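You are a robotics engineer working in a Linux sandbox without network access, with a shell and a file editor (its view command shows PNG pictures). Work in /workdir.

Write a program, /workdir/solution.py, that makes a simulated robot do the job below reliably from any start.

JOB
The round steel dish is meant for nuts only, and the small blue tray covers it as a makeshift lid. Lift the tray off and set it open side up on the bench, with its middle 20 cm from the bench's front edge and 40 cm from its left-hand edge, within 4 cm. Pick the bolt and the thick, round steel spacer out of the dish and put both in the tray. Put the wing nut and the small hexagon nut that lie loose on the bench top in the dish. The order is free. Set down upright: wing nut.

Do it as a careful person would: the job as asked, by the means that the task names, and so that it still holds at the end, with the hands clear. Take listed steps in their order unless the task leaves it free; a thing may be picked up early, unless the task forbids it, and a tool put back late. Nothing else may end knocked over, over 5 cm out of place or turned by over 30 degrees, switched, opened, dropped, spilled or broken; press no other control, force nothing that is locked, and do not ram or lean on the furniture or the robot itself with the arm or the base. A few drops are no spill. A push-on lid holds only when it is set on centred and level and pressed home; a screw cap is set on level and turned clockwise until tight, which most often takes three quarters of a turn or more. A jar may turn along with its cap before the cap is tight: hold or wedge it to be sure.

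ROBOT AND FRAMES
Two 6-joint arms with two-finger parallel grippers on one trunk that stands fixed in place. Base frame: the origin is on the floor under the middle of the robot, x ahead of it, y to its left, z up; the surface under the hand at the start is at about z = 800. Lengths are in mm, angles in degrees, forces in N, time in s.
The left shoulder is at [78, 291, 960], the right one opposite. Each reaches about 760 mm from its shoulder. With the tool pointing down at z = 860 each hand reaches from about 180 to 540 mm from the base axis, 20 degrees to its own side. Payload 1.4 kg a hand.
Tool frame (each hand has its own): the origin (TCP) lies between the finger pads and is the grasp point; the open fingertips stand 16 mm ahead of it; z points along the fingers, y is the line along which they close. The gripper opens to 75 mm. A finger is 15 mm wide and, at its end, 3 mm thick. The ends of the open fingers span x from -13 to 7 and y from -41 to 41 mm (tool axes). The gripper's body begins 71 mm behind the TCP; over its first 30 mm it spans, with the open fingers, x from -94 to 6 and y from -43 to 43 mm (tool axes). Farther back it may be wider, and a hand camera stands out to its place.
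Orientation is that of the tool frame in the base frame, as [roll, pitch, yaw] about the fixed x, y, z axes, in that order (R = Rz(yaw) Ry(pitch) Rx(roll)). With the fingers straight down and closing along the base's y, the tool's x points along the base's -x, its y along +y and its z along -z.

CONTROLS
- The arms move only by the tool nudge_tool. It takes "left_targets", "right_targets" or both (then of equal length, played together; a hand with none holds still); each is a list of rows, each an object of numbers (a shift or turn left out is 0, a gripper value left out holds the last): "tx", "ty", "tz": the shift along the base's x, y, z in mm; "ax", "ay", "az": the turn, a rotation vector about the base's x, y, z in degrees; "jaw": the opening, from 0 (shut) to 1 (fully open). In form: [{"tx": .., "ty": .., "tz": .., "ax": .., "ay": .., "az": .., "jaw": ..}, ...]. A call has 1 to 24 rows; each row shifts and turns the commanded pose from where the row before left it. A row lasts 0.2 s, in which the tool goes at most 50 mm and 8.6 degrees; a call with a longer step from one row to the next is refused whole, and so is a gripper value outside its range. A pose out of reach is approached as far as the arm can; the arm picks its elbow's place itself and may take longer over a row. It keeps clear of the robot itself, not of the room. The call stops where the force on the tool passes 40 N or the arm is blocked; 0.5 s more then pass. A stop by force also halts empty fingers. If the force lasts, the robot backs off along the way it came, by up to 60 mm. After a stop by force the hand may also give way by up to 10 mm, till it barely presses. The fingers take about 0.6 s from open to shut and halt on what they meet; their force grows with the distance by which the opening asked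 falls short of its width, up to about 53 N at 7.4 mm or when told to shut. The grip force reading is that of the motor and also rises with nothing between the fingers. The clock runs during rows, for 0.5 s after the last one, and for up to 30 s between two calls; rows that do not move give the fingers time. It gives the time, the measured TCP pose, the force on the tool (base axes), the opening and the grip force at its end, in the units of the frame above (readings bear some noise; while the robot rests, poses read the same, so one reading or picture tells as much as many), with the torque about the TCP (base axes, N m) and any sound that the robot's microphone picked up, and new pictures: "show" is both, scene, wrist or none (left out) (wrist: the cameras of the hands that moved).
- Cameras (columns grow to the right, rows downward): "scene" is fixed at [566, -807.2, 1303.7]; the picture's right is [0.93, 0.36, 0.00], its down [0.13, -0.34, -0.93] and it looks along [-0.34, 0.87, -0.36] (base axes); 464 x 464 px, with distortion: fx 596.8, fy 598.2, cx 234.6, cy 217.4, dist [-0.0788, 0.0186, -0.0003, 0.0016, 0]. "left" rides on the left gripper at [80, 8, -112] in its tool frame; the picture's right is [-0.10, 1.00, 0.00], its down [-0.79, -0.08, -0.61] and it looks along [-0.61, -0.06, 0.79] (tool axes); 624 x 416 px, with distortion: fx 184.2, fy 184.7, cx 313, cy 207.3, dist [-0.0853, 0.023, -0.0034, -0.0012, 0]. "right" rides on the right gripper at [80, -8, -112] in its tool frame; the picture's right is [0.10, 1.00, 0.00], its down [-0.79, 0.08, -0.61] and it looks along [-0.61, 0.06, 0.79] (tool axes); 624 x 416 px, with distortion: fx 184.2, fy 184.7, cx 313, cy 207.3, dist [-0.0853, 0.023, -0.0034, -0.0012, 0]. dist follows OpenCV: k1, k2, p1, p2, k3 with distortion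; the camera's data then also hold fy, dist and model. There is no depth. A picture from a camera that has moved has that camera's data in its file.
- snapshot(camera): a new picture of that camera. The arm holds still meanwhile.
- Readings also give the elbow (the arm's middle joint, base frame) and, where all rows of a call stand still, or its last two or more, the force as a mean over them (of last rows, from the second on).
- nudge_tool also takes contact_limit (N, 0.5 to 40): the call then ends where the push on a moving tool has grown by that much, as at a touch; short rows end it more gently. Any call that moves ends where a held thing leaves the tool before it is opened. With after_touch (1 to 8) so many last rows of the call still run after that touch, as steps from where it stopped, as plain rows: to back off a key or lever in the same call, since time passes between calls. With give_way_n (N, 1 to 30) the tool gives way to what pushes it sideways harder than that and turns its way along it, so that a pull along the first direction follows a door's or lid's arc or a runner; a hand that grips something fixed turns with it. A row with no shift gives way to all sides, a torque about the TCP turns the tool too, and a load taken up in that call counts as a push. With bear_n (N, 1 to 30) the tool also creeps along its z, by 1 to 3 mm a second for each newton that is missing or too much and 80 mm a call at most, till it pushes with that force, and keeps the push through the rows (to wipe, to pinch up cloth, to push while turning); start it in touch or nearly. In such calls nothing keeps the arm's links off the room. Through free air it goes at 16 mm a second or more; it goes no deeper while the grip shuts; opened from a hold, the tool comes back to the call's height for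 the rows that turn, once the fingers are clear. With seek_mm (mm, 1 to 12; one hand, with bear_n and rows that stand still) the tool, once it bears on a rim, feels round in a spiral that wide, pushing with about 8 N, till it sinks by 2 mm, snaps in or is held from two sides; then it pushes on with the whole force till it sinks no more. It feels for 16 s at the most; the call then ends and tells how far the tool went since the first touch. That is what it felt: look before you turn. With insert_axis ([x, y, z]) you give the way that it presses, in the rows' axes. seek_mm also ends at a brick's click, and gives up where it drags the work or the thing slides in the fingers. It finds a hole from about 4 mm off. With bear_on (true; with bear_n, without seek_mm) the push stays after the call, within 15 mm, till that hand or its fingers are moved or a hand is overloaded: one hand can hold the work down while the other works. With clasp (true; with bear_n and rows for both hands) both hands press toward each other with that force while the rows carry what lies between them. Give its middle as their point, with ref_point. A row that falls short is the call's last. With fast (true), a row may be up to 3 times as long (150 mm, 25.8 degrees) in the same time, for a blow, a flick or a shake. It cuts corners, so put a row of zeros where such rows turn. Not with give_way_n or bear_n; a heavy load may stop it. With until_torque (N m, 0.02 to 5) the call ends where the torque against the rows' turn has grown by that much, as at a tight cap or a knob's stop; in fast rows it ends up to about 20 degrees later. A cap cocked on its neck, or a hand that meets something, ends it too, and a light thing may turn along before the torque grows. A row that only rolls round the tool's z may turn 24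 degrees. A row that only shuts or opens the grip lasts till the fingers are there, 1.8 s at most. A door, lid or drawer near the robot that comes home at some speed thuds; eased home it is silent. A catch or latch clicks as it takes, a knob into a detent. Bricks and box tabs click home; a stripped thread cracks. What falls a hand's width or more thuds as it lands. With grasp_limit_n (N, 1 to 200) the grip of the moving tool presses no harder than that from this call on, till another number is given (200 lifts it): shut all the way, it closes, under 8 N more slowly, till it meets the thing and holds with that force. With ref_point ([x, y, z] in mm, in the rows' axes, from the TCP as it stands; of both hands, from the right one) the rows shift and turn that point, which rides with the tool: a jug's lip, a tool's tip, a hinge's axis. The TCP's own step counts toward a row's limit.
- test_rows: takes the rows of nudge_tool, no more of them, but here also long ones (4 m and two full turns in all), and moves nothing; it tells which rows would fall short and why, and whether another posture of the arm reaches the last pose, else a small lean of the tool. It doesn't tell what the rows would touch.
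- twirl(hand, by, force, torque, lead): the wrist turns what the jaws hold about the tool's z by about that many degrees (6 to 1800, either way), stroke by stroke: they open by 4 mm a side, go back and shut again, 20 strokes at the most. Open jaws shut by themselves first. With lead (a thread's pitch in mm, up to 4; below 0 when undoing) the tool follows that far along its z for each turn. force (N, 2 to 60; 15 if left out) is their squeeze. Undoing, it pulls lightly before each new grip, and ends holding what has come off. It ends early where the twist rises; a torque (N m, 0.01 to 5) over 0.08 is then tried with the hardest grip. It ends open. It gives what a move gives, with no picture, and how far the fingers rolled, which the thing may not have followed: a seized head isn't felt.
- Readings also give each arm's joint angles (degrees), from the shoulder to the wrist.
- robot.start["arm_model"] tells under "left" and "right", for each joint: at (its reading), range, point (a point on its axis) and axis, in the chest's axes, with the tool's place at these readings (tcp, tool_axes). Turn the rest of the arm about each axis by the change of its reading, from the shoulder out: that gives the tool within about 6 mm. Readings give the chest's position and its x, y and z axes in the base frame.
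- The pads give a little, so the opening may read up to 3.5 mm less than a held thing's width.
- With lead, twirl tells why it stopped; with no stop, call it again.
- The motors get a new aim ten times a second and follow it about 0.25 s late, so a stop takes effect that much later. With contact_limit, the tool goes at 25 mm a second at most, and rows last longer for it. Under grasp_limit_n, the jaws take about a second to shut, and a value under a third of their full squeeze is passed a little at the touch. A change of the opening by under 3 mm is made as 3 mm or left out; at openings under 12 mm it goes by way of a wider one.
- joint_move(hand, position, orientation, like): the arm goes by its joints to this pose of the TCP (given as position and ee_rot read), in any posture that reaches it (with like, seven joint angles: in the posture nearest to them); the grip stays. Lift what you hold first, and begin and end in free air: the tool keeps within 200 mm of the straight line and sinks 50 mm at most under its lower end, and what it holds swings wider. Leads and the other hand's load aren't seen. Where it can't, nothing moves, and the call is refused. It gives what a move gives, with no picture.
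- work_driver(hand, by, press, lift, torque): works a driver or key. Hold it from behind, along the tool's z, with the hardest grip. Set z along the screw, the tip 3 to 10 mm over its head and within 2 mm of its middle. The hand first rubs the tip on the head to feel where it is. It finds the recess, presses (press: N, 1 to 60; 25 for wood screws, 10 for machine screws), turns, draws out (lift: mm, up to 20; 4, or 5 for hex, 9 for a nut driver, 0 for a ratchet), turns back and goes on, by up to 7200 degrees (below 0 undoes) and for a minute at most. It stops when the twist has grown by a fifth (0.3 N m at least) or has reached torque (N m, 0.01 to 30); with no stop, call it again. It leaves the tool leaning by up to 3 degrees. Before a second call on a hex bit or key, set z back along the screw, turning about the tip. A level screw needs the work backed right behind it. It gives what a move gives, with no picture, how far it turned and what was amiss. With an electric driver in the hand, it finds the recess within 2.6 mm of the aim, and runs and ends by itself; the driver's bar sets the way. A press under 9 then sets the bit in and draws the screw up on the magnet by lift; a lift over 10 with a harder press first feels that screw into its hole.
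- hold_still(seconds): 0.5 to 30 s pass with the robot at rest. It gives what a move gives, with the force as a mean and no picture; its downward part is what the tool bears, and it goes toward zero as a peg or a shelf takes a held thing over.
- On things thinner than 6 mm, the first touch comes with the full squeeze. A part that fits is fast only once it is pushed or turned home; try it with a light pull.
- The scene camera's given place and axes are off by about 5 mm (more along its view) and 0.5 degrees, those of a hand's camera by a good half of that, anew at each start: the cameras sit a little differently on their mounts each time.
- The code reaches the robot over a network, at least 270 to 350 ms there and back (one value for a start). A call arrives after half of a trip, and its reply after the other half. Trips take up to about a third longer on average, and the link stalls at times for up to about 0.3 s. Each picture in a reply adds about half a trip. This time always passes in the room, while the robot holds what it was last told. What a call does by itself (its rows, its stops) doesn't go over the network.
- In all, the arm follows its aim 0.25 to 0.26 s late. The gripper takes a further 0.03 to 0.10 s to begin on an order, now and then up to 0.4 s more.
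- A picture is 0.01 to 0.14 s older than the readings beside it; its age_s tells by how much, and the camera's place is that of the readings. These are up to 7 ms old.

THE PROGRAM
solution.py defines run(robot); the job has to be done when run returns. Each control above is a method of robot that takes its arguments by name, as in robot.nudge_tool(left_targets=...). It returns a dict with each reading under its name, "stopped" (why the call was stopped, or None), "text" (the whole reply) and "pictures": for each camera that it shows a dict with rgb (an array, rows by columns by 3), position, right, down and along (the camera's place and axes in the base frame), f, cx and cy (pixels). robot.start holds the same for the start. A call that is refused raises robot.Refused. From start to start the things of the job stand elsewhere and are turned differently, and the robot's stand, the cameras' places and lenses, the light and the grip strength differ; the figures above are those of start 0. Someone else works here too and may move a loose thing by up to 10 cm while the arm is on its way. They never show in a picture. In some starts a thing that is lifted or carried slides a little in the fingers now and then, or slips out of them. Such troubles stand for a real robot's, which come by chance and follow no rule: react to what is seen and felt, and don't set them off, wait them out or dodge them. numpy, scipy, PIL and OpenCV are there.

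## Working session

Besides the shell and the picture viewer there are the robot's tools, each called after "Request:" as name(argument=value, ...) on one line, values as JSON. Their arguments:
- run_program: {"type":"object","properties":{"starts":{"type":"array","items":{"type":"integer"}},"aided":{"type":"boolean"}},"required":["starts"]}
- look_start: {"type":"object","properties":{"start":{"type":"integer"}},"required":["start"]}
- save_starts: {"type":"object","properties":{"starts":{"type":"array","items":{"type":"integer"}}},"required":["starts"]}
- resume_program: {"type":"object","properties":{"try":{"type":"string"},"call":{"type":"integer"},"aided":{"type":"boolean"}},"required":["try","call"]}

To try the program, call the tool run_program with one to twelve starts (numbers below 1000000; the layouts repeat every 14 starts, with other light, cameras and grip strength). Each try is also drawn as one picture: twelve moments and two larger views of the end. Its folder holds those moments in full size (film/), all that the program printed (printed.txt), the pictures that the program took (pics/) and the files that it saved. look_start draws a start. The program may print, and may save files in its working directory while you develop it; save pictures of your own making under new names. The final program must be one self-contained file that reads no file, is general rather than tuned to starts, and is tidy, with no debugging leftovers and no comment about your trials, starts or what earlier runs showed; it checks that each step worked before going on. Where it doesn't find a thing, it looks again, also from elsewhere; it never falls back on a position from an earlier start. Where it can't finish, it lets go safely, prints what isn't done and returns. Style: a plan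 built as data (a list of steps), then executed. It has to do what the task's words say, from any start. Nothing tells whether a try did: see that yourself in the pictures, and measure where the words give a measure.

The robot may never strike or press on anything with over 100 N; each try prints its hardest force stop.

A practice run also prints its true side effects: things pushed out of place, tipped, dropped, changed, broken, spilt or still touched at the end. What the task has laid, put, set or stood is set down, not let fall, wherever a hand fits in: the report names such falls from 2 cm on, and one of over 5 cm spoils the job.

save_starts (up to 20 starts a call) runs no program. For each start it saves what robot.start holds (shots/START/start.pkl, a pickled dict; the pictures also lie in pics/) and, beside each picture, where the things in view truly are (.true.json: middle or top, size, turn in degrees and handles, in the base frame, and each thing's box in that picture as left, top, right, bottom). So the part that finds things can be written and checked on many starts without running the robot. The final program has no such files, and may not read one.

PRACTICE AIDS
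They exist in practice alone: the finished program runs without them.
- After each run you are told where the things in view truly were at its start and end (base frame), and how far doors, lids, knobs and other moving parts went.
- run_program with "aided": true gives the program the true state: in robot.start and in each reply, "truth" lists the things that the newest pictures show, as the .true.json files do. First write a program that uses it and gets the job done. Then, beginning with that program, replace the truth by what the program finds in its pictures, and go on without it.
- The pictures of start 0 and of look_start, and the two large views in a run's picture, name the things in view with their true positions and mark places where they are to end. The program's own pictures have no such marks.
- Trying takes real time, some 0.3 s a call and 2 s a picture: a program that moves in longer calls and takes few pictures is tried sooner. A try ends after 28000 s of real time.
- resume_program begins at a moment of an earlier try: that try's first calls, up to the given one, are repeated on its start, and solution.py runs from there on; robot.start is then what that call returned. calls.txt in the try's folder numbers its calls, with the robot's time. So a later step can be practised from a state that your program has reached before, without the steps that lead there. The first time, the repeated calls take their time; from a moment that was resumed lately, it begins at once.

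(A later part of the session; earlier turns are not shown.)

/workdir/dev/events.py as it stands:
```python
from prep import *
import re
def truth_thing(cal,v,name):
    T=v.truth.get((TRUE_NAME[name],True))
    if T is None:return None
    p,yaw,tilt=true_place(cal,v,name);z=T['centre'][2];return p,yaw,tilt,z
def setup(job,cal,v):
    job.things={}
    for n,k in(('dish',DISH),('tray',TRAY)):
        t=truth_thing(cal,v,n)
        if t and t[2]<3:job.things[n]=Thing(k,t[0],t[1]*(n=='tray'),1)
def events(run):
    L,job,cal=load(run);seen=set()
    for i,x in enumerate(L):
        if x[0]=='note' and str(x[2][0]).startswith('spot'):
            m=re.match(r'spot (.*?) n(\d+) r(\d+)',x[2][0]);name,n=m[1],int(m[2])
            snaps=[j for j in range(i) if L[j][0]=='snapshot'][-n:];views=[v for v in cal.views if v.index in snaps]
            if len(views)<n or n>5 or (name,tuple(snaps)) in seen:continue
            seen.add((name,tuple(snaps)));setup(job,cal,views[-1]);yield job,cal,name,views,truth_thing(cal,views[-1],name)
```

```bash
cd /workdir && cat src/e_calib.py src/f_motion.py
```

```text
# ---------------------------------------------------------------- calibration


def fit_mount(chain, views):
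    """Find how the camera sits on the hand from the outline of the open fingers."""
    view = views[0]
    image = np.percentile([v.tinted() for v in views], 80, axis=0).astype(np.float32)
    z = np.arange(15.0, -45, -1.0)
    front, thickness = (np.interp(-z, -FINGER[:, 0], FINGER[:, k]) for k in (1, 2))
    curves = []
    for side in (-1, 1):
        back = np.c_[np.full_like(z, FINGER_BACK), side * (FULL_GAP / 2 + thickness), z]
        tip = grid(np.arange(4.0, -5, -1), [side * FULL_GAP / 2], [TIP])
        slant = np.c_[front, np.full_like(z, side * FULL_GAP / 2), z][z > -22]
        curves += [(back, side), (tip, -side), (slant, -side)]
    points = np.concatenate([curve for curve, _ in curves])
    normals = []
    for curve, side in curves:
        normal = unit(np.gradient(view.tool_pixels(curve), axis=0))[:, ::-1] * [1, -1]
        normals.append(normal * np.sign(normal[:, :1]) * side)
    normals = np.concatenate(normals)
    shifts = grid(steps(6, 1.0), steps(6, 1.0), steps(6, 2.0))
    pixels = view.tool_pixels(points, shifts[:, None])
    contrast = (sample(image, pixels + 1.5 * normals) - sample(image, pixels - 1.5 * normals)).mean(1)
    fit = np.r_[shifts[contrast.argmax()], 0.0]
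    for reach in (3, 2):
        found, strength = steepest(-image, view.tool_pixels(points, fit[:3]), normals, reach)
        good = strength > 0.3 * np.percentile(strength, 80)

        def misses(x):
            off = ((view.tool_pixels(points, x[:3]) - found) * normals).sum(1) + x[3]
            return np.r_[off[good], x[:3] / 3, x[3]]

        fit = least_squares(misses, fit, loss="cauchy", f_scale=0.5).x
    chain.mount_shift = fit[:3]
    for view in views:
        view.free = view.unhidden(margin=2.5)


@dataclass
class Sighting:
    """Rays of one picture to points on a landmark's edges, which are given in the landmark's frame."""

    rays: np.ndarray
    points: np.ndarray
    tangents: np.ndarray
    sigma: np.ndarray  # each point's error, in pixels
    swell: float  # by how many pixels the whole outline may seem too wide or too narrow


class Calibration:
    """Fits the arms' errors to what all pictures show.

    Features seen in two pictures must lie on rays that meet, and the edges of the landmarks
    (the bench's corner and the tray) must show where their shapes say.
    """

    SLACK = np.array([0.12, 0.12, 0.12, 0.45, 0.45, 0.45])  # play in the joints: degrees, mm
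    SLAB = 30.0  # about the bench top's thickness

    def __init__(self, chains):
        self.chains, self.views = chains, []
        self.features, self.links = {}, []
        self.bench = None  # its front left corner
        self.sightings = {}  # by picture and landmark
        self.sift = cv2.SIFT_create(1200, contrastThreshold=0.015)

    def add(self, view):
        """Take in a picture and match its features to the most similar earlier ones."""
        self.place_views([view])
        self.views.append(view)
        points, marks = self.sift.detectAndCompute(cv2.cvtColor(view.rgb, cv2.COLOR_RGB2GRAY), view.free)
        if len(points) < 12:
            return
        rays = view.rays(np.array([point.pt for point in points]) - 0.25)
        marks = np.sqrt(marks / marks.sum(1, keepdims=True))
        for other in sorted(self.features, key=view.unlikeness)[:8]:
            other_rays, other_marks = self.features[other]
            pairs = [(best.queryIdx, best.trainIdx) for best, second in cv2.BFMatcher().knnMatch(other_marks, marks, k=2)
                     if best.distance < 0.75 * second.distance]
            if len(pairs) < 12:
                continue
            a, b = other_rays[[k for k, _ in pairs]], rays[[k for _, k in pairs]]
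            _, agree = cv2.findEssentialMat(a[:, :2] / a[:, 2:], b[:, :2] / b[:, 2:], np.eye(3),
                                            cv2.USAC_MAGSAC, 0.999, 1 / view.focal[0])
            if agree is not None and agree.sum() >= 10 and np.linalg.norm(view.place - other.place) > 10:
                self.links.append((other, view, a[agree[:, 0] > 0], b[agree[:, 0] > 0]))
        self.features[view] = rays, marks

    @staticmethod
    def cameras(chain, views, errors):
        """The cameras' axes and places by the arm's model."""
        tool, tcp = chain.true(np.array([view.q for view in views]), errors)
        mount = tool @ turn(errors[Chain.MOUNT])
        offsets = np.array([view.mount_place for view in views]) + chain.mount_shift
        return mount @ np.array([view.mount_rot for view in views]), tcp + apply(mount, offsets)

    def place_views(self, views):
        for chain in self.chains:
            own = [view for view in views if view.chain is chain]
            if own:
                for view, rot, place in zip(own, *self.cameras(chain, own, chain.errors)):
                    view.rot, view.place = turn(view.slack[:3]) @ rot, place + view.slack[3:]

    def bench_point(self, depth, inward):
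        """The point at these distances from the bench's front edge and from its left-hand edge."""
        return self.bench.world(np.stack(np.broadcast_arrays(depth, np.negative(inward), 0), -1))

    def bench_coordinates(self, points):
        return self.bench.local(points)[..., :2] * [1, -1]

    def find_bench(self, views):
        """The bright top's front left corner in an overhead mosaic of the pictures, or None."""
        xs, ys = np.arange(100.0, 760, 3), np.arange(-420.0, 560, 3)
        layers = overhead(views, (view.tinted() / view.white for view in views), xs, ys, BENCH_Z)
        mosaic = middle_layer(layers).astype(np.float32).clip(0, 1) ** 2
        mosaic[xs < STAND[0]] = np.nan

        def rise(points, inward):
            inside, outside = (sample(mosaic, ((points + k * inward)[..., 1::-1] - [ys[0], xs[0]]) / 3) for k in (8, -8))
            return np.nan_to_num(inside - outside).clip(-0.1, 0.5).mean(-1)

        corners = grid(np.arange(STAND[0] + 9, 460, 3), np.arange(60.0, 500, 3), [BENCH_Z])[:, None]
        lengths, found = np.arange(12.0, 300, 12)[:, None], []
        for yaw in steps(6, 1.5):
            back, right = spin(yaw)[:, 0], -spin(yaw)[:, 1]
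            score = rise(corners + 1.5 * lengths * right, back) + rise(corners + lengths * back, right)
            found.append(Thing(None, corners[score.argmax(), 0], yaw, score.max()))
        best = max(found, key=lambda corner: corner.score)
        return best if best.score > 0.25 else None

    def trace_bench(self, view, reach):
        """Find the bench's two edges in a picture. An edge seen from outside is less sure."""
        rows, rot = [], spin(self.bench.yaw)
        for tangent, outward, start, end in (((0, 1, 0), (-1, 0, 0), -650, 0), ((1, 0, 0), (0, 1, 0), 10, 400)):
            local = np.outer(np.arange(start, end, 10.0), tangent) - UP
            points, outside = self.bench.world(local), self.bench.local(view.place) @ outward > -5
            pixels, normals = view.across(points, rot @ outward, rot @ tangent)
            face = np.abs(((view.pixels(points - self.SLAB * UP) - pixels) * normals).sum(1)) * outside
            found, strength = steepest(view.tinted(), pixels + normals * face[:, None] / 2, normals, reach + face.mean() / 2)
            good = view.sees(pixels + reach * normals) & view.sees(pixels - reach * normals) & (strength > 12)
            if good.sum() >= 5:
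                rows += zip(view.rays(found[good]), local[good] - outside * self.SLAB / 2 * UP,
                            itertools.repeat(tangent), 0.7 + 2 * face[good])
        self.sightings.pop((view, self.bench), None)
        if rows:
            self.sightings[view, self.bench] = Sighting(*map(np.array, zip(*rows)), 0.2)

    def trace(self, view, thing, reach):
        """Find a container's outline in a picture, up to so many pixels from where it is expected."""
        shape, rot, image = thing.kind.shape, spin(thing.yaw), view.tinted(thing.kind.tint)
        eye, outward = thing.local(view.place), shape.faces + shape.other_faces
        tangents = unit(shape.pieces * np.copysign(1, (np.cross(shape.points - eye, shape.pieces) * outward).sum(1))[:, None])
        pixels, normals = view.across(thing.world(shape.points), outward @ rot.T, tangents @ rot.T)
        used = shape.shown(eye)[0] & view.sees(pixels + reach * normals) & view.sees(pixels - reach * normals)
        self.sightings.pop((view, thing), None)
        if used.sum() < 20:
            return
        pixels, normals = pixels[used] + grid(steps(reach, 1), steps(reach, 1))[:, None], normals[used]
        fall = (sample(image, pixels - normals) - sample(image, pixels + normals)).clip(-10, 50).mean(1)
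        found, strength = steepest(image, pixels[fall.argmax()], normals, 1.5 + reach / 6)
        good = strength > 9
        if good.mean() > 0.5:
            self.sightings[view, thing] = Sighting(view.rays(found[good]), shape.points[used][good],
                                                   tangents[used][good], np.full(good.sum(), 0.7), 0.4)

    def equations(self, fewest):
        """Blocks of misses, in their standard deviations, with their slopes by the two things they tie."""
        for first, second, rays, other_rays in self.links:
            if len(rays) < fewest:
                continue
            base = second.place - first.place
            way, a, b = unit(base), rays @ first.rot.T, other_rays @ second.rot.T
            way_a, way_b, both = np.cross(way, a), np.cross(way, b), np.cross(a, b)
            by_shift = (both - np.outer(both @ way, way)) / np.linalg.norm(base)
            slopes = np.c_[np.radians(np.cross(way_b, a)), -by_shift, np.radians(np.cross(b, way_a)), by_shift]
            sigma = 0.35 / first.focal[0] * np.sqrt((way_a ** 2 + way_b ** 2).sum(1) + 1e-3)
            yield first, second, both @ way / sigma, slopes / sigma[:, None]
        for (view, thing), sighting in self.sightings.items():
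            rays, tangents = sighting.rays @ view.rot.T, sighting.tangents @ spin(thing.yaw).T
            sight = thing.world(sighting.points) - view.place
            normals, by_shift = np.cross(sight, tangents), np.cross(tangents, rays)
            by_turn = np.cross(rays, normals)
            slopes = np.c_[np.radians(by_turn), -by_shift,
                           np.radians(np.cross(view.place - thing.place, by_shift) - by_turn), by_shift]
            sigma = sighting.sigma / view.focal[0] * np.linalg.norm(normals, axis=1)
            block, swell = np.c_[(rays * normals).sum(1), slopes] / sigma[:, None], sighting.swell / sighting.sigma
            block -= np.outer(swell, swell @ block) * (1 - (1 + swell @ swell) ** -0.5) / (swell @ swell)
            yield view, thing, block[:, 0], block[:, 1:]

    def solve(self, tolerances=(4, 2, 2)):
        """Robust Gauss-Newton steps on each picture's slack, the landmarks and the arms' errors."""
        landmarks = list(dict.fromkeys(thing for _, thing in self.sightings))
        columns = {item: 6 * k + np.arange(6) for k, item in enumerate(self.views + landmarks)}
        size, count = 6 * len(columns), len(Chain.SPREAD)
        effect = np.eye(size, size + count * len(self.chains))
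        for c, chain in enumerate(self.chains):
            views = [view for view in self.views if view.chain is chain]
            rot, place = self.cameras(chain, views, chain.errors)
            for k, change in enumerate(np.eye(count) * 0.01):
                new_rot, new_place = self.cameras(chain, views, chain.errors + change)
                effect[[columns[view] for view in views], size + c * count + k] = np.c_[
                    turn_vector(new_rot @ rot.swapaxes(1, 2)), new_place - place] / 0.01
        stays_level = np.ravel([[1e-3, 1e-3, 3, 50, 50, 1e-3] for thing in landmarks])
        spread = np.r_[np.tile(self.SLACK, len(self.views)), stays_level, np.tile(Chain.SPREAD, len(self.chains))]
        for tolerance in tolerances:
            normal, gradient = np.zeros((size, size)), np.zeros(size)
            for first, second, misses, slopes in self.equations(fewest=25 if tolerance > 4 else 10):
                both = np.r_[columns[first], columns[second]]
                weighted = slopes.T / (1 + (misses / tolerance) ** 2) * min(1.0, 60 / len(misses))
                normal[np.ix_(both, both)] += weighted @ slopes
                gradient[both] += weighted @ misses
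            drift = np.r_[np.ravel([view.slack for view in self.views]), np.zeros(len(stays_level)),
                          np.ravel([chain.errors - Chain.EXPECTED for chain in self.chains])]
            step = -np.linalg.solve(effect.T @ normal @ effect + np.diag(spread ** -2.0),
                                    effect.T @ gradient + drift / spread ** 2)
            for view in self.views:
                view.slack = view.slack + step[columns[view]]
            for thing in landmarks:
                _, _, yaw, x, y, _ = step[columns[thing]]
                thing.place, thing.yaw = thing.place + [x, y, 0], thing.yaw + yaw
            for chain, change in zip(self.chains, step[size:].reshape(-1, count)):
                chain.errors = chain.errors + change
            self.place_views(self.views)

    def refine(self, views, containers, reach, tolerances=(4, 2, 2)):
        for view in views:
            self.trace_bench(view, reach)
            for thing in containers:
                self.trace(view, thing, reach)
        self.solve(tolerances)

    def begin(self):
        """The first fit, to the features and the bench. Tells whether the bench was found."""
        for chain in self.chains:
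            fit_mount(chain, [view for view in self.views if view.chain is chain])
        self.place_views(self.views)
        self.sightings = {}
        self.solve((30, 20, 10, 5, 5))
        self.bench = self.find_bench(self.views)
        if self.bench is not None:
            self.refine(self.views, [], 12, (20, 10, 5, 5))
            self.refine(self.views, [], 6)
        return self.bench is not None


# ---------------------------------------------------------------- motion


def lowest(rot, tcp, points):
    """The height of the lowest of these points of the tool frame."""
    return tcp[..., 2] + (rot[..., 2, :] @ points.T).min(-1)


class Arm:
    """Moves one hand to true poses, leading its soft joints by as much as they trail."""

    LAG = np.array([0.2, 0.6, 0.35, 0.25, 0.3, 0.3])  # each joint's trail through friction
    ROW_KEYS = ("tx", "ty", "tz", "ax", "ay", "az")

    def __init__(self, robot, hand):
        self.robot, self.hand, self.chain = robot, hand, Chain(robot.start, hand)
        self.read(robot.start)
        self.aim = self.q

    def read(self, reply):
        self.reply, self.q, self.gap = reply, self.chain.joints(reply), reply[self.hand + "_finger_gap"]

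    def pose(self):
        return self.chain.true(self.q)

    def stance(self, reach, inward, z, yaw, lean):
        """Joint angles for a pose given about the arm's base, mirrored for the two arms."""
        side = SIDE[self.hand]
        tcp = self.chain.points[0] * [1, 1, 0] + reach * spin(-side * inward)[:, 0] + z * UP
        return self.chain.backward(attitude(side * (yaw - inward), lean), tcp)

    def call(self, rows, **options):
        try:
            self.read(self.robot.nudge_tool(**{self.hand + "_targets": rows}, **options))
        except self.robot.Refused as refusal:
            self.aim = self.q
            raise Trouble(str(refusal)) from refusal
        if self.reply["stopped"]:
            self.aim = self.q
            raise Trouble(self.reply["stopped"])

    def rows(self, aim, pace):
        """Rows from the command to the aim. They are short where a stretched arm would fall behind."""
        for count in itertools.count(1):
            line = np.linspace(self.aim, aim, count + 1)
            rot, tcp = self.chain.forward(line)[:2]
            shifts, turns = np.diff(tcp, axis=0), turn_vector(rot[1:] @ rot[:-1].swapaxes(1, 2))
            drifts = np.diff(self.chain.backward(*self.chain.true(line)) - line, axis=0)
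            if count > 40 or all(np.linalg.norm(changes, axis=1).max() <= most for changes, most
                                 in ((shifts, pace), (turns, min(8, 1 + pace / 4)), (drifts, 1))):
                return [dict(zip(self.ROW_KEYS, row)) for row in np.c_[shifts, turns].tolist()]

    def drive(self, aims, pace, gap=None):
        """Take the command through these joint angles."""
        rows = []
        for aim in aims:
            rows += self.rows(aim, pace)
            self.aim = aim
        if gap is not None:
            rows[0]["jaw"] = gap / FULL_GAP
        for first in range(0, len(rows), 24):
            self.call(rows[first:first + 24])

    def go(self, path, pace=30, gap=None, free=True):
        """Pass through these joint readings. In free air, what the arm misses shows where its command is."""
        leads = np.clip(np.diff([self.q] + list(path), axis=0) / 0.15, -1, 1) * self.LAG
        self.drive(np.array(path) + leads, pace, gap)
        if free:
            excess = self.aim - self.q - leads[-1]
            self.aim = self.aim - excess * (0.8 if np.abs(excess).max() > 2.5 else 0.25)

    def settle(self, q, within=1.2):
        """Correct what is left of the way to these joint readings."""
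        for _ in range(3):
            if np.linalg.norm(self.chain.forward(q)[1] - self.chain.forward(self.q)[1]) < within:
                break
            miss, trail = q - self.q, self.aim - self.q
            way = np.clip(miss / 0.15, -1, 1)
            self.drive([q + way * np.where(trail * way > 0.7 * self.LAG, np.abs(trail), 0.8 * self.LAG)], 3)

    def raised(self, q, points, height):
        """Joint readings with the points at this height or above, leaning outward if need be."""
        rot, tcp = self.chain.true(q)
        tip, axis = tcp + TIP * rot[:, 2], unit(np.cross(tcp - self.chain.points[0], UP))
        rot = turn(np.outer(np.arange(0.0, 40, 3), axis)) @ rot
        tcp = tip - TIP * rot[..., 2]
        tcp[:, 2] += (height - lowest(rot, tcp, points)).clip(0)
        options, margins = self.chain.inverse(rot, tcp)
        return options[margins.clip(None, -1).argmax()]

    def travel(self, q, points, height, **options):
        """Rise till the points are at this height, cross over and come down to these joint readings."""
        ends = self.raised(self.q, points, height), self.raised(q, points, height)
        rot, tcp = self.chain.true(np.linspace(*ends, 2 + int(np.abs(ends[1] - ends[0]).max() / 15)))
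        tcp[:, 2] += (height - lowest(rot, tcp, points)).clip(0)
        self.go([*self.chain.inverse(rot, tcp)[0], q], **options)

    def rest(self):
        self.call([{"tx": 0.0}] * 2)

    def grip(self, gap):
        self.call([{"jaw": gap / FULL_GAP}])

    def look(self):
        pictures = self.robot.snapshot(camera=self.hand)["pictures"]
        return View({**self.reply, "pictures": pictures}, self.chain)
```

```bash
cd /workdir && cat src/g_plan.py src/h_job.py
```

```text
# ---------------------------------------------------------------- planning

CARRY_Z = 854.0  # what is carried clears the dish's rim at this height
CROSS_Z = 876.0  # the empty hand clears everything on the bench at this height
PAD = np.array([0.0, 0.0, 12.0])  # the part of the fingers that takes things


def hand_points(gap):
    """Points on the fingers, the gripper's body and its camera, in the tool frame."""
    z = np.r_[TIP, 13, 9, 4, -2, -10, -19, -28, -40, -55]
    front, thickness = (np.interp(-z, -FINGER[:, 0], FINGER[:, k]) for k in (1, 2))
    fingers = [np.c_[FINGER_BACK + part * (front - FINGER_BACK), side * (gap / 2 + (1 - part) * thickness), z]
               for side in (-1, 1) for part in (0, 0.5, 1)]
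    body, camera = grid([-94, -45, 6], [-43, 0, 43], [-71]), grid([58, 102], [-28, 28], [-92, -132])
    return np.concatenate(fingers + [body, camera])


class Room:
    """Tells how far points are, sideways, from whatever stands as high as they are."""

    CORNER, CELL, SIZE = np.array([0, -640, BENCH_Z]), np.array([2, 2, 4]), np.array([440, 640, 24])

    def __init__(self, tops, calibration):
        floor = grid(*(self.CORNER[k] + self.CELL[k] * np.arange(self.SIZE[k]) for k in (0, 1)), [BENCH_Z])
        depth, inward = calibration.bench_coordinates(floor).T
        unsurveyed = (depth > 470) | ((depth > 380) & (inward < -50))
        heights = np.select([unsurveyed, floor[:, 0] < STAND[0]], [np.inf, STAND[1]]).reshape(self.SIZE[:2])
        np.maximum.at(heights, self.cells(tops)[:2], tops[:, 2] + 2)
        levels = self.CORNER[2] + self.CELL[2] * np.arange(self.SIZE[2])
        self.free = np.stack([np.float16(cv2.distanceTransform(np.uint8(heights < z), cv2.DIST_L2, 5)) for z in levels], -1)

    def cells(self, points):
        return tuple(np.moveaxis(((points - self.CORNER) / self.CELL).round().astype(int).clip(0, self.SIZE - 1), -1, 0))

    def strain(self, chain, rot, tcp, points, rise, wanted=9.0):
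        """What these poses cost, for crowding the points of the hand and for nearing the joints' ends."""
        margin = np.minimum(chain.inverse(rot, tcp)[1], chain.inverse(rot, tcp + rise[..., None] * UP)[1])
        cost, ok = np.full(len(tcp), np.inf), margin > 0
        clearance = self.CELL[0] * self.free[self.cells(tcp[ok, None] + points @ rot[ok].swapaxes(1, 2))].min(1) - 1
        cost[ok] = np.where(clearance < 1, np.inf, 1.5 * (6 - margin[ok]).clip(0) + 80 * (1 - clearance / wanted).clip(0) ** 2)
        return cost


@dataclass
class Grasp:
    """A pose of a hand at a thing."""

    arm: Arm
    thing: Thing
    grip: Grip
    gap: float
    rot: np.ndarray
    tcp: np.ndarray
    cost: float

    def q(self, rise=0.0):
        return self.arm.chain.inverse(self.rot, self.tcp + rise * UP)[0]

    def is_below(self, rot, tcp):
        """Whether a hand in this pose hovers over the grasp."""
        return np.linalg.norm((tcp - self.tcp)[:2]) < 12 and np.linalg.norm(turn_vector(rot @ self.rot.T)) < 17

    def is_holding(self):
        return max(0.6, self.grip.width - 5) < self.arm.gap < self.grip.width + 4

    def load(self):
        """Points on the thing, in the tool frame."""
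        points = self.thing.world(self.thing.kind.shape.points)
        return (points[::1 + len(points) // 80] - self.tcp) @ self.rot


def grasps(arms, thing, room):
    """All ways to take a thing and lift it, the best first."""
    found = []
    for arm, grip, (spare, penalty) in itertools.product(arms, thing.kind.grips, ((20, 0), (13, 6), (7, 25))):
        heading, lean, roll = grid(grip.headings, LEANS, thing.kind.rolls).T
        rot, gap, at = attitude(thing.yaw + heading, lean, roll), grip.width + spare, thing.world(grip.at)
        points = hand_points(gap)
        tcp = at - rot @ PAD
        tcp[:, 2] += at[2] - lowest(rot, tcp, points)
        rise = np.full(len(tcp), max(CARRY_Z - thing.place[2], 22))
        cost = room.strain(arm.chain, rot, tcp, points, rise) + grip.cost + penalty + 0.7 * lean + 2 * np.abs(roll)
        cost += 0.04 * np.abs(arm.chain.inverse(rot, tcp)[0] - arm.q).sum(1)
        found += [Grasp(arm, thing, grip, gap, rot[k], tcp[k], cost[k]) for k in np.flatnonzero(np.isfinite(cost))]
    return sorted(found, key=lambda grasp: grasp.cost)


def best_drop(grasp, spots, costs, room, near=None):
    """The grasp, turned and shifted so as to set its thing down on the best of the spots."""
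    index, angle = grid(np.arange(len(spots)), steps(170, 10)).T
    index, thing = index.astype(int), grasp.thing
    rot, tcp = spin(angle) @ grasp.rot, spots[index] + spin(angle) @ (grasp.tcp - thing.place)
    gap = grasp.grip.width + 11
    points = np.r_[hand_points(gap), grasp.load()]
    wanted = 9.0 if thing.kind.walls is None else 20.0
    cost = room.strain(grasp.arm.chain, rot, tcp, points, CARRY_Z - spots[index, 2], wanted) + costs[index] + 0.06 * np.abs(angle)
    if near is not None:
        cost += np.linalg.norm(tcp - near.tcp, axis=1).clip(0, 30) / 3 + np.linalg.norm(rot - near.rot, axis=(1, 2)) * 10
    k = cost.argmin()
    return Grasp(grasp.arm, Thing(thing.kind, spots[index[k]], thing.yaw + angle[k]), grasp.grip, gap, rot[k], tcp[k], cost[k])


def best_transfer(arms, thing, spots, costs, room):
    """The grasp and the drop that cost least together, or None."""
    best, least, tried = None, np.inf, set()
    for grasp in grasps(arms, thing, room):
        if grasp.cost > least - 3:
            break
        key = (grasp.arm.hand, grasp.grip, thing.kind.period and tuple(grasp.rot[:2, 1].round(2)), tuple(grasp.rot[2].round(2)))
        if key not in tried:
            tried.add(key)
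            drop = best_drop(grasp, spots, costs, room)
            if grasp.cost + drop.cost < least:
                best, least = (grasp, drop), grasp.cost + drop.cost
    return best


def vantage(arm, point, room, swing=0.0):
    """Joint readings from which the hand's camera sees the point well, and their cost."""
    heading = bearing(point - arm.chain.points[0]) + swing
    aside, lean, off_axis, distance = grid(steps(45, 15), LEANS, np.arange(5, 46, 5), np.arange(170, 380, 20)).T
    rot = attitude(heading + aside, lean)
    sight = attitude(heading + aside, lean + off_axis)[..., 2]
    tcp = point - distance[:, None] * sight - rot @ CAMERA
    points = hand_points(FULL_GAP)
    cost = room.strain(arm.chain, rot, tcp, points, np.zeros(len(tcp)))
    cost += distance / 4 + (lean + off_axis) / 2 + (off_axis - 15).clip(0) + np.abs(aside) / 2
    cost[lowest(rot, tcp, points) < CROSS_Z] = np.inf
    k = cost.argmin()
    return arm.chain.inverse(rot[k], tcp[k])[0], cost[k]


# ---------------------------------------------------------------- the job


@dataclass(frozen=True)
class Step:
    """Take a thing and set it down in a container, or on the bench at a mark."""

    thing: str
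    out_of: str = None
    into: str = None
    mark: tuple = None  # from the bench's front edge and from its left-hand edge
    needs: "Step" = None

    def __str__(self):
        return f"the {self.thing} into the {self.into}" if self.into else f"the {self.thing} onto the bench"


UNCOVER = Step("tray", mark=(200, 400))
PLAN = [
    UNCOVER,
    Step("bolt", out_of="dish", into="tray", needs=UNCOVER),
    Step("spacer", out_of="dish", into="tray", needs=UNCOVER),
    Step("hexagon nut", into="dish", needs=UNCOVER),
    Step("wing nut", into="dish", needs=UNCOVER),
]

# Stances: reach, degrees inward, height, the camera's turn outward and the lean.
PARK = (270, -25, 990, 0, 0)
SURVEYS = [
    [(280, 20, 990, 20, 0), (260, 30, 970, 30, 0), (380, 25, 930, -70, 0),
     (380, 25, 930, 60, 0), (490, 20, 930, 0, 25), (260, 25, 930, 25, 0)],
    [(260, 0, 990, 40, 0), (340, 10, 960, -40, 0), (420, 0, 950, 50, 10), (300, 15, 950, 0, 0)],
]
HOVER = 28.0  # the last look at a thing is taken from this far above the grasp
PRESS = 5.0  # the soft arm is sent this far beyond a surface, to be sure of reaching it
SURE, LIKELY = 0.72, 0.55  # the scores needed to find a thing anew, and where it is expected
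ATTEMPTS = 4


class Job:
    def __init__(self, robot):
        self.arms = [Arm(robot, hand) for hand in HANDS]
        self.arm = None  # the one over the bench
        self.held = None  # the grasp by which it holds a thing
        self.calibration = Calibration([arm.chain for arm in self.arms])
        self.things, self.clutter = {}, np.zeros((0, 3))

    # ------------------------------------------------------------ moving and looking

    def room(self, without=None):
        solids = [thing.solid() for name, thing in self.things.items() if name != without]
        return Room(np.concatenate([self.clutter] + solids), self.calibration)

    def park(self):
        if self.arm:
            self.arm.travel(self.arm.stance(*PARK), hand_points(FULL_GAP), CROSS_Z + 20, gap=FULL_GAP)
        self.arm = None

    def bring(self, arm, q, gap):
        """Bring an empty hand to these joint readings, with the other one out of the way."""
        if arm is not self.arm:
            self.park()
        self.arm = arm
        arm.travel(q, hand_points(FULL_GAP), CROSS_Z, gap=gap)

    def landmarks(self):
        """The tray serves as a measure once it has been seen to stand level."""
        return [thing for thing in self.things.values() if thing.kind is TRAY and thing.score > LIKELY]

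    def look(self):
        view = self.arm.look()
        self.calibration.add(view)
        self.calibration.refine([view], self.landmarks(), 6, (5, 4))
        self.calibration.refine([view], self.landmarks(), 3, (3, 2))
        return view

    def inspect(self, point, swings=(-30, 30)):
        """Pictures of a place from several sides."""
        room, views = self.room(), []
        for swing in swings:
            options = [(*vantage(arm, point, room, swing), arm) for arm in self.arms]
            q, cost, arm = min(options, key=lambda option: option[1] - 25 * (option[2] is self.arm))
            if np.isfinite(cost):
                self.bring(arm, q, FULL_GAP)
                views.append(self.look())
        return views

    def survey(self):
        """Look over the bench with both hands, and learn the arms' errors from the pictures."""
        calibration, views = self.calibration, self.calibration.views
        for arm in self.arms:
            arm.go([arm.stance(*PARK)], gap=FULL_GAP)
        for stances, least in zip(SURVEYS, (SURE, 0.4)):
            for self.arm in self.arms:
                for stance in stances:
                    self.arm.go([self.arm.stance(*stance)], pace=25)
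                    self.arm.rest()
                    calibration.add(self.arm.look())
                self.arm.go([self.arm.stance(*stances[0]), self.arm.stance(*PARK)])
            self.arm = None
            if calibration.begin() and self.spot("tray", views, calibration.bench_point(235, 300), 450, least):
                break
        else:
            raise Trouble("the bench's corner and the tray are not both in sight")
        for reach, tolerances in ((10, (20, 10, 5, 5)), (5, (4, 2, 2)), (3, (4, 2, 2))):
            calibration.refine(views, self.landmarks(), reach, tolerances)
        if self.things["tray"].place[2] > BENCH_Z + 20:
            self.things["dish"] = Thing(DISH, self.things["tray"].place * [1, 1, 0] + BENCH_Z * UP, 0.0)
        for name in ("dish", "wing nut", "hexagon nut"):
            if name not in self.things:
                self.spot(name, views, calibration.bench_point(235, 300), 450)
        floor = calibration.bench_point(*np.meshgrid(np.arange(6.0, 480, 3), np.arange(6.0, 700, 3)))
        self.clutter = find_clutter(views, floor, self.containers())

    # ------------------------------------------------------------ finding things

    def containers(self, without=None):
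        return [self.things[name] for name in CONTAINERS if name in self.things and name != without]

    def is_open_bench(self, points, without=None):
        depth, inward = self.calibration.bench_coordinates(points).T
        free = (depth > 0) & (depth < 470) & (inward > 0) & (inward < 750)
        for container in self.containers(without):
            free &= ~container.covers(points) | (container.place[2] > BENCH_Z + 20) | (without == "tray")
        if len(self.clutter):
            free &= KDTree(self.clutter[:, :2]).query(points[:, :2])[0] > 4
        return free

    def supports(self, name, kind, views):
        """Whatever the thing may stand on."""
        containers, on_bench = self.containers(name), functools.partial(self.is_open_bench, without=name)
        for level in kind.levels:
            yield Support(BENCH_Z + level, on_bench, views, hidden_by=() if level else containers)
        for container in containers if name in PARTS else ():
            above = [other for other in containers if other.place[2] > container.place[2]]
            yield Support(container.floor_z, container.covers, views, container.rim(), above)

    def spot(self, name, views, near, radius, least=SURE, level=None):
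        """Search the pictures for a thing about a place, and tell whether it was found."""
        supports = [support for support in self.supports(name, views) if level is None or abs(support.z - level) < 1]
        found = [(thing, support) for support in supports for kind in KINDS[name]
                 for thing in support.search(kind, near, radius) if thing.score > least]
        rivals = [kinds[0] for other, kinds in PARTS.items() if other != name and name in PARTS]
        for thing, support in sorted(found, key=lambda pair: -pair[0].score):
            if not support.has_rival(thing, rivals):
                if not any(known.kind is thing.kind and np.linalg.norm(known.place - thing.place) < 3
                           for known in self.landmarks()):
                    self.things[name] = thing
                return True
        return False

    def confirm(self, name, views):
        """Whether the pictures show the thing about where it is thought to be."""
        thing = self.things.get(name)
        return thing is not None and self.spot(name, views, thing.place, 18, LIKELY, thing.place[2])

    def seek(self, name, *likely):
        """Look for a thing at likely places, in the dish and the tray, and then all over the bench."""
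        places = [*likely] + [container.place for container in self.containers(name)]
        places += list(self.calibration.bench_point(*grid((100, 270), (100, 300, 500)).T))
        self.things.pop(name, None)
        for count, place in enumerate(places):
            views = self.inspect(place, (-30, 30) if count != 1 else (-50, 0, 50))
            if views and self.spot(name, views, place, 170):
                return
        raise Trouble(f"the {name} is not in sight")

    def locate(self, name, views, near):
        """Find a thing in these pictures of a place, or else go and seek it. Tells whether it had stayed put."""
        if views and self.confirm(name, views):
            return True
        if not (views and self.spot(name, views, near, 130)):
            self.seek(name, near)
        return False

    def look_into(self, container, names):
        if container not in self.things:
            self.seek(container)
        views = self.inspect(self.things[container].place)
        for name in (container, *names):
            self.locate(name, views, self.things[container].place)

    # ------------------------------------------------------------ picking and placing

    def target(self, step):
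        return self.things[step.into].place if step.into else self.calibration.bench_point(*step.mark)

    def spots(self, step):
        """Where the thing may be set down, and what each spot costs."""
        if step.into:
            container = self.things[step.into]
            offsets = container.kind.spots
            leaves_room = 0.3 * np.abs(np.linalg.norm(offsets, axis=1) - 24)
            return container.world(offsets + container.kind.floor[0, 2] * UP), leaves_room
        offsets = disc(18, 6)
        return self.target(step) + offsets, 0.8 * np.linalg.norm(offsets, axis=1)

    def is_done(self, step):
        thing = self.things.get(step.thing)
        if thing is None or thing.kind is not KINDS[step.thing][0]:
            return False
        if step.into:
            return step.into in self.things and self.things[step.into].holds(thing)
        return np.linalg.norm(thing.place - self.target(step)) < 30

    def check_hold(self):
        if not self.held.is_holding():
            raise Trouble("the fingers do not hold it")

    def pick(self, step):
        """Hover over the thing till a look from there confirms it, then take it."""
        name, hovering = step.thing, False
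        for _ in range(6):
            transfer = best_transfer(self.arms, self.things[name], *self.spots(step), self.room(without=name))
            if transfer is None:
                raise Trouble("there is no clear way")
            grasp = transfer[0]
            if hovering and grasp.arm is self.arm and grasp.is_below(*self.arm.pose()):
                break
            self.bring(grasp.arm, grasp.q(HOVER), grasp.gap)
            hovering = self.locate(name, [self.look()], grasp.thing.place)
        else:
            raise Trouble("it does not stay where it is seen")
        arm = self.arm
        arm.go([grasp.q(HOVER - 5)], pace=8, gap=grasp.gap)
        arm.settle(grasp.q(HOVER - 5))
        arm.go([grasp.q(3)], pace=5, free=False)
        arm.go([grasp.q(-PRESS if name in PARTS else 0)], pace=3, free=False)
        arm.grip(0)
        self.held = grasp
        self.check_hold()
        del self.things[name]
        arm.go([grasp.q(20)], pace=5)
        self.check_hold()

    def carry(self, drop):
        points = np.r_[hand_points(self.held.gap), self.held.load()]
        self.arm.travel(drop.q(max(20, CARRY_Z - drop.thing.place[2])), points, CARRY_Z, pace=20)
        self.check_hold()

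    def set_down(self, drop):
        arm = self.arm
        arm.go([drop.q(20)], pace=10)
        arm.settle(drop.q(20), within=2)
        arm.go([drop.q(-3)], pace=4, free=False)
        self.check_hold()
        arm.grip(drop.gap)
        self.held = None
        arm.go([drop.q(HOVER + 10)], pace=8)

    def place(self, step):
        """Carry the held thing over its spot, look once more, set it down and see that it is there."""
        drop = None
        for _ in range(3):
            new = best_drop(self.held, *self.spots(step), self.room(), drop)
            if not np.isfinite(new.cost):
                raise Trouble("there is no room for it")
            settled, drop = drop is not None and np.linalg.norm(new.tcp - drop.tcp) < 12, new
            if settled:
                break
            self.carry(drop)
            if step.into:
                views = [self.look()]
                if not self.confirm(step.into, views):
                    self.spot(step.into, views, self.target(step), 130)
        self.set_down(drop)
        self.things[step.thing] = drop.thing
        self.locate(step.thing, [self.look()], drop.thing.place)

    def let_go(self):
        """Put a held thing back where it was taken, open the fingers a little and lift them clear."""
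        if self.held and self.held.is_holding():
            with contextlib.suppress(Trouble):
                if not self.held.is_below(*self.arm.pose()):
                    self.carry(self.held)
                self.set_down(self.held)
        self.held = None
        if self.arm:
            self.arm.grip(min(FULL_GAP, self.arm.gap + 12))
            self.arm.go([self.arm.raised(self.arm.q, hand_points(self.arm.gap), CARRY_Z + 10)], pace=8)

    def carry_out(self, step, plan):
        if step.out_of and step.thing not in self.things:
            self.look_into(step.out_of, [other.thing for other in plan
                                         if other.out_of == step.out_of and other.thing not in self.things])
        for _ in range(ATTEMPTS):
            for name in filter(None, (step.into, step.thing)):
                if name not in self.things:
                    self.seek(name)
            if self.is_done(step):
                return
            taken_from = self.things[step.thing].place
            try:
                self.pick(step)
                self.place(step)
            except Trouble as trouble:
                print(f"Moving {step}: {trouble}")
                below = self.arm.pose()[1] * [1, 1, 0] + BENCH_Z * UP if self.arm else taken_from
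                self.let_go()
                self.seek(step.thing, below, taken_from)

    def work(self, plan):
        """Do the steps, then look at everything again; repeat for what does not hold."""
        self.survey()
        for _ in range(3):
            for step in plan:
                if step.needs is None or self.is_done(step.needs):
                    try:
                        self.carry_out(step, plan)
                    except Trouble as trouble:
                        print(f"Moving {step}: {trouble}")
                        self.let_go()
            for container in ("tray", "dish"):
                self.look_into(container, [step.thing for step in plan if step.into == container and self.is_done(step)])
            if all(map(self.is_done, plan)):
                break


def run(robot):
    job = Job(robot)
    for action in (functools.partial(job.work, PLAN), job.let_go, job.park):
        try:
            action()
        except Trouble as trouble:
            print(f"Stopped: {trouble}")
    undone = [str(step) for step in PLAN if not job.is_done(step)]
    print("Not done: " + "; ".join(undone) if undone else "All done.")
```

```bash
cd /workdir && ls dev && cat dev/build.sh dev/build_slip.sh dev/t_tray.py dev/prep.py dev/sub.py; ls runs | tail -40
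```

```text
a_geometry_old.py
allrep.py
ba.py
bench1.py
bench2.py
bench3.py
bench4.py
bench5.py
bench6.py
build.sh
build_slip.sh
cal1.py
cam.py
chk0.py
dims.py
events.py
exp1.py
exp2.py
exp3.py
exp4.py
exp5.py
fing.py
fit5.py
fit6.py
fitk.py
fitk2.py
kin0.py
lag.py
lag2.py
lag3.py
lag4.py
lag5.py
notes.py
pics.py
prep.py
rec_head.py
recorder.py
replay.py
sfm.py
sheet.py
slip.py
stats.py
stub.py
sub.py
t_base.py
t_beam.py
t_bench.py
t_cal.py
t_evo.py
t_floor.py
t_ik.py
t_kinds.py
t_mem.py
t_plan.py
t_res.py
t_surv.py
t_touch.py
t_tray.py
trace.py
tray_only.py
z1.py
z2.py
z3.py
z4.py
z5.py
z6.py
z7.py
#!/bin/bash
# usage: build.sh files...  (appends recorder)
cd /workdir; cat "$@" dev/recorder.py > solution.py; python3 -m py_compile solution.py
#!/bin/bash
cd /workdir; (cat src/*.py dev/recorder.py; echo "SLIP_NAMES = $1"; cat dev/slip.py) > solution.py; python3 -m py_compile solution.py
from events import *
from multiprocessing import Pool
def filling(thing,masks):
    inside=outside=0
    both=either=0
    for view,mask in masks.items():
        hull=view.covered(thing.world(thing.kind.shape.points));near=cv2.dilate(hull,np.ones((25,25),np.uint8))*mask>0
        image=view.tinted(thing.kind.tint)[near];hull=hull[near]>0
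        if hull.sum()<20 or (~hull).sum()<20:continue
        blue=image>0.35*np.median(image[hull])+0.65*np.median(image[~hull])
        both+=(blue&hull).sum();either+=(blue|hull).sum()
    return both/max(either,1)
def one(run):
    L,job,cal=load(run);out=[];V=cal.views[-5:];setup(job,cal,V[-1]);job.things.pop('tray',0);p,yaw,tilt,z=truth_thing(cal,V[-1],'tray')
    for views in (V[:2],V[2:],V[:1],V[3:4]):
        t0=time.time();f=[(t.score,filling(t,s.best_masks(k,t.place)),k.twist,k.tilt,s.z,(t.place-p)[:2].round(),round(wrap(t.yaw+k.twist-yaw,180))) for k in KINDS['tray'] for s in job.supports('tray',k,views) for t in sorted(s.search(k,p,170),key=lambda t:-t.score)[:1]]
        f.sort(key=lambda x:-x[0]);out.append(f'{run[-2:]} tilt{tilt} n{len(views)} {time.time()-t0:.0f}s '+' | '.join('%.2f f%.2f %d/%d %d %s %d'%x for x in f[:3]))
    return out
if __name__=='__main__':
    with Pool(2) as P:
        for r in P.map(one,['016_start%d'%k for k in range(58,68)],1):print('\n'.join(r))
"""Calibrate all views of runs; cache poses in view/RUN.cal (small)."""
import sys
from replay import *
class Fake:
    def __init__(s,start):s.start=start
def prep(run):
    L=log(run);ch,views=views_of(L);job=Job(Fake(L[0][2]));cal=job.calibration=Calibration(list(ch.values()))
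    first=next(i for i,x in enumerate(L) if x[0]=='note' and 'spot tray' in str(x[2][0]) and 'NOT' not in x[2][0])
    sv=[v for v in views if v.index<first]
    for v in sv:cal.add(v)
    assert cal.begin();job.spot('tray',sv,cal.bench_point(235,300),450,.4)
    for reach,tol in((10,(20,10,5,5)),(5,(4,2,2)),(3,(4,2,2))):cal.refine(sv,job.landmarks(),reach,tol)
    dish=Thing(DISH,job.things['tray'].place*[1,1,0]+BENCH_Z*UP,0.)
    floor=cal.bench_point(*np.meshgrid(np.arange(6.,480,3),np.arange(6.,700,3)));clutter=find_clutter(sv,floor,[dish,job.things['tray']])
    lm=job.landmarks()
    for v in views[len(sv):][:45]:
        cal.add(v);p=true_place(cal,v,'tray')
        if p is None or p[2]>2:lm=[]
        elif not lm or np.linalg.norm(lm[0].place-p[0])>8:lm=[Thing(TRAY,p[0],p[1],1)]
        cal.refine([v],lm,6,(5,4));cal.refine([v],lm,3,(3,2))
    pickle.dump(dict(poses={v.index:(v.rot,v.place) for v in cal.views},shift={h:c.mount_shift for h,c in ch.items()},errors={h:c.errors for h,c in ch.items()},bench=(cal.bench.place,cal.bench.yaw),clutter=clutter),open(f'/workdir/view/{run}.cal','wb'))
def load(run):
    L=log(run);C=pickle.load(open(f'/workdir/view/{run}.cal','rb'));ch,views=views_of(L);job=Job(Fake(L[0][2]));cal=job.calibration
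    for a in job.arms:a.chain=ch[a.hand];a.chain.mount_shift=C['shift'][a.hand];a.chain.errors=C['errors'][a.hand]
    cal.chains=list(ch.values());cal.views=[v for v in views if v.index in C['poses']];cal.bench=Thing(None,*C['bench']);job.clutter=C['clutter']
    for v in cal.views:v.rot,v.place=C['poses'][v.index];v.free=v.unhidden(2.5)
    return L,job,cal
if __name__=='__main__':
    for run in sys.argv[1:]:
        t=time.time();prep(run);print(run,time.time()-t)
def sub(p,*pairs):
    p='/workdir/src/'+p;s=open(p).read()
    for a,b in zip(pairs[::2],pairs[1::2]):
        assert s.count(a)==1,(p,a,s.count(a));s=s.replace(a,b)
    open(p,'w').write(s)
013_start30
013_start31
013_start32
013_start33
013_start34
013_start35
013_start36
013_start37
013_start38
013_start39
013_start40
013_start41
014_start31
014_start35
014_start42
014_start43
014_start44
014_start45
014_start46
014_start47
014_start48
014_start49
015_start50
015_start51
015_start52
015_start53
015_start54
015_start55
015_start56
015_start57
016_start58
016_start59
016_start60
016_start61
016_start62
016_start63
016_start64
016_start65
016_start66
016_start67
```

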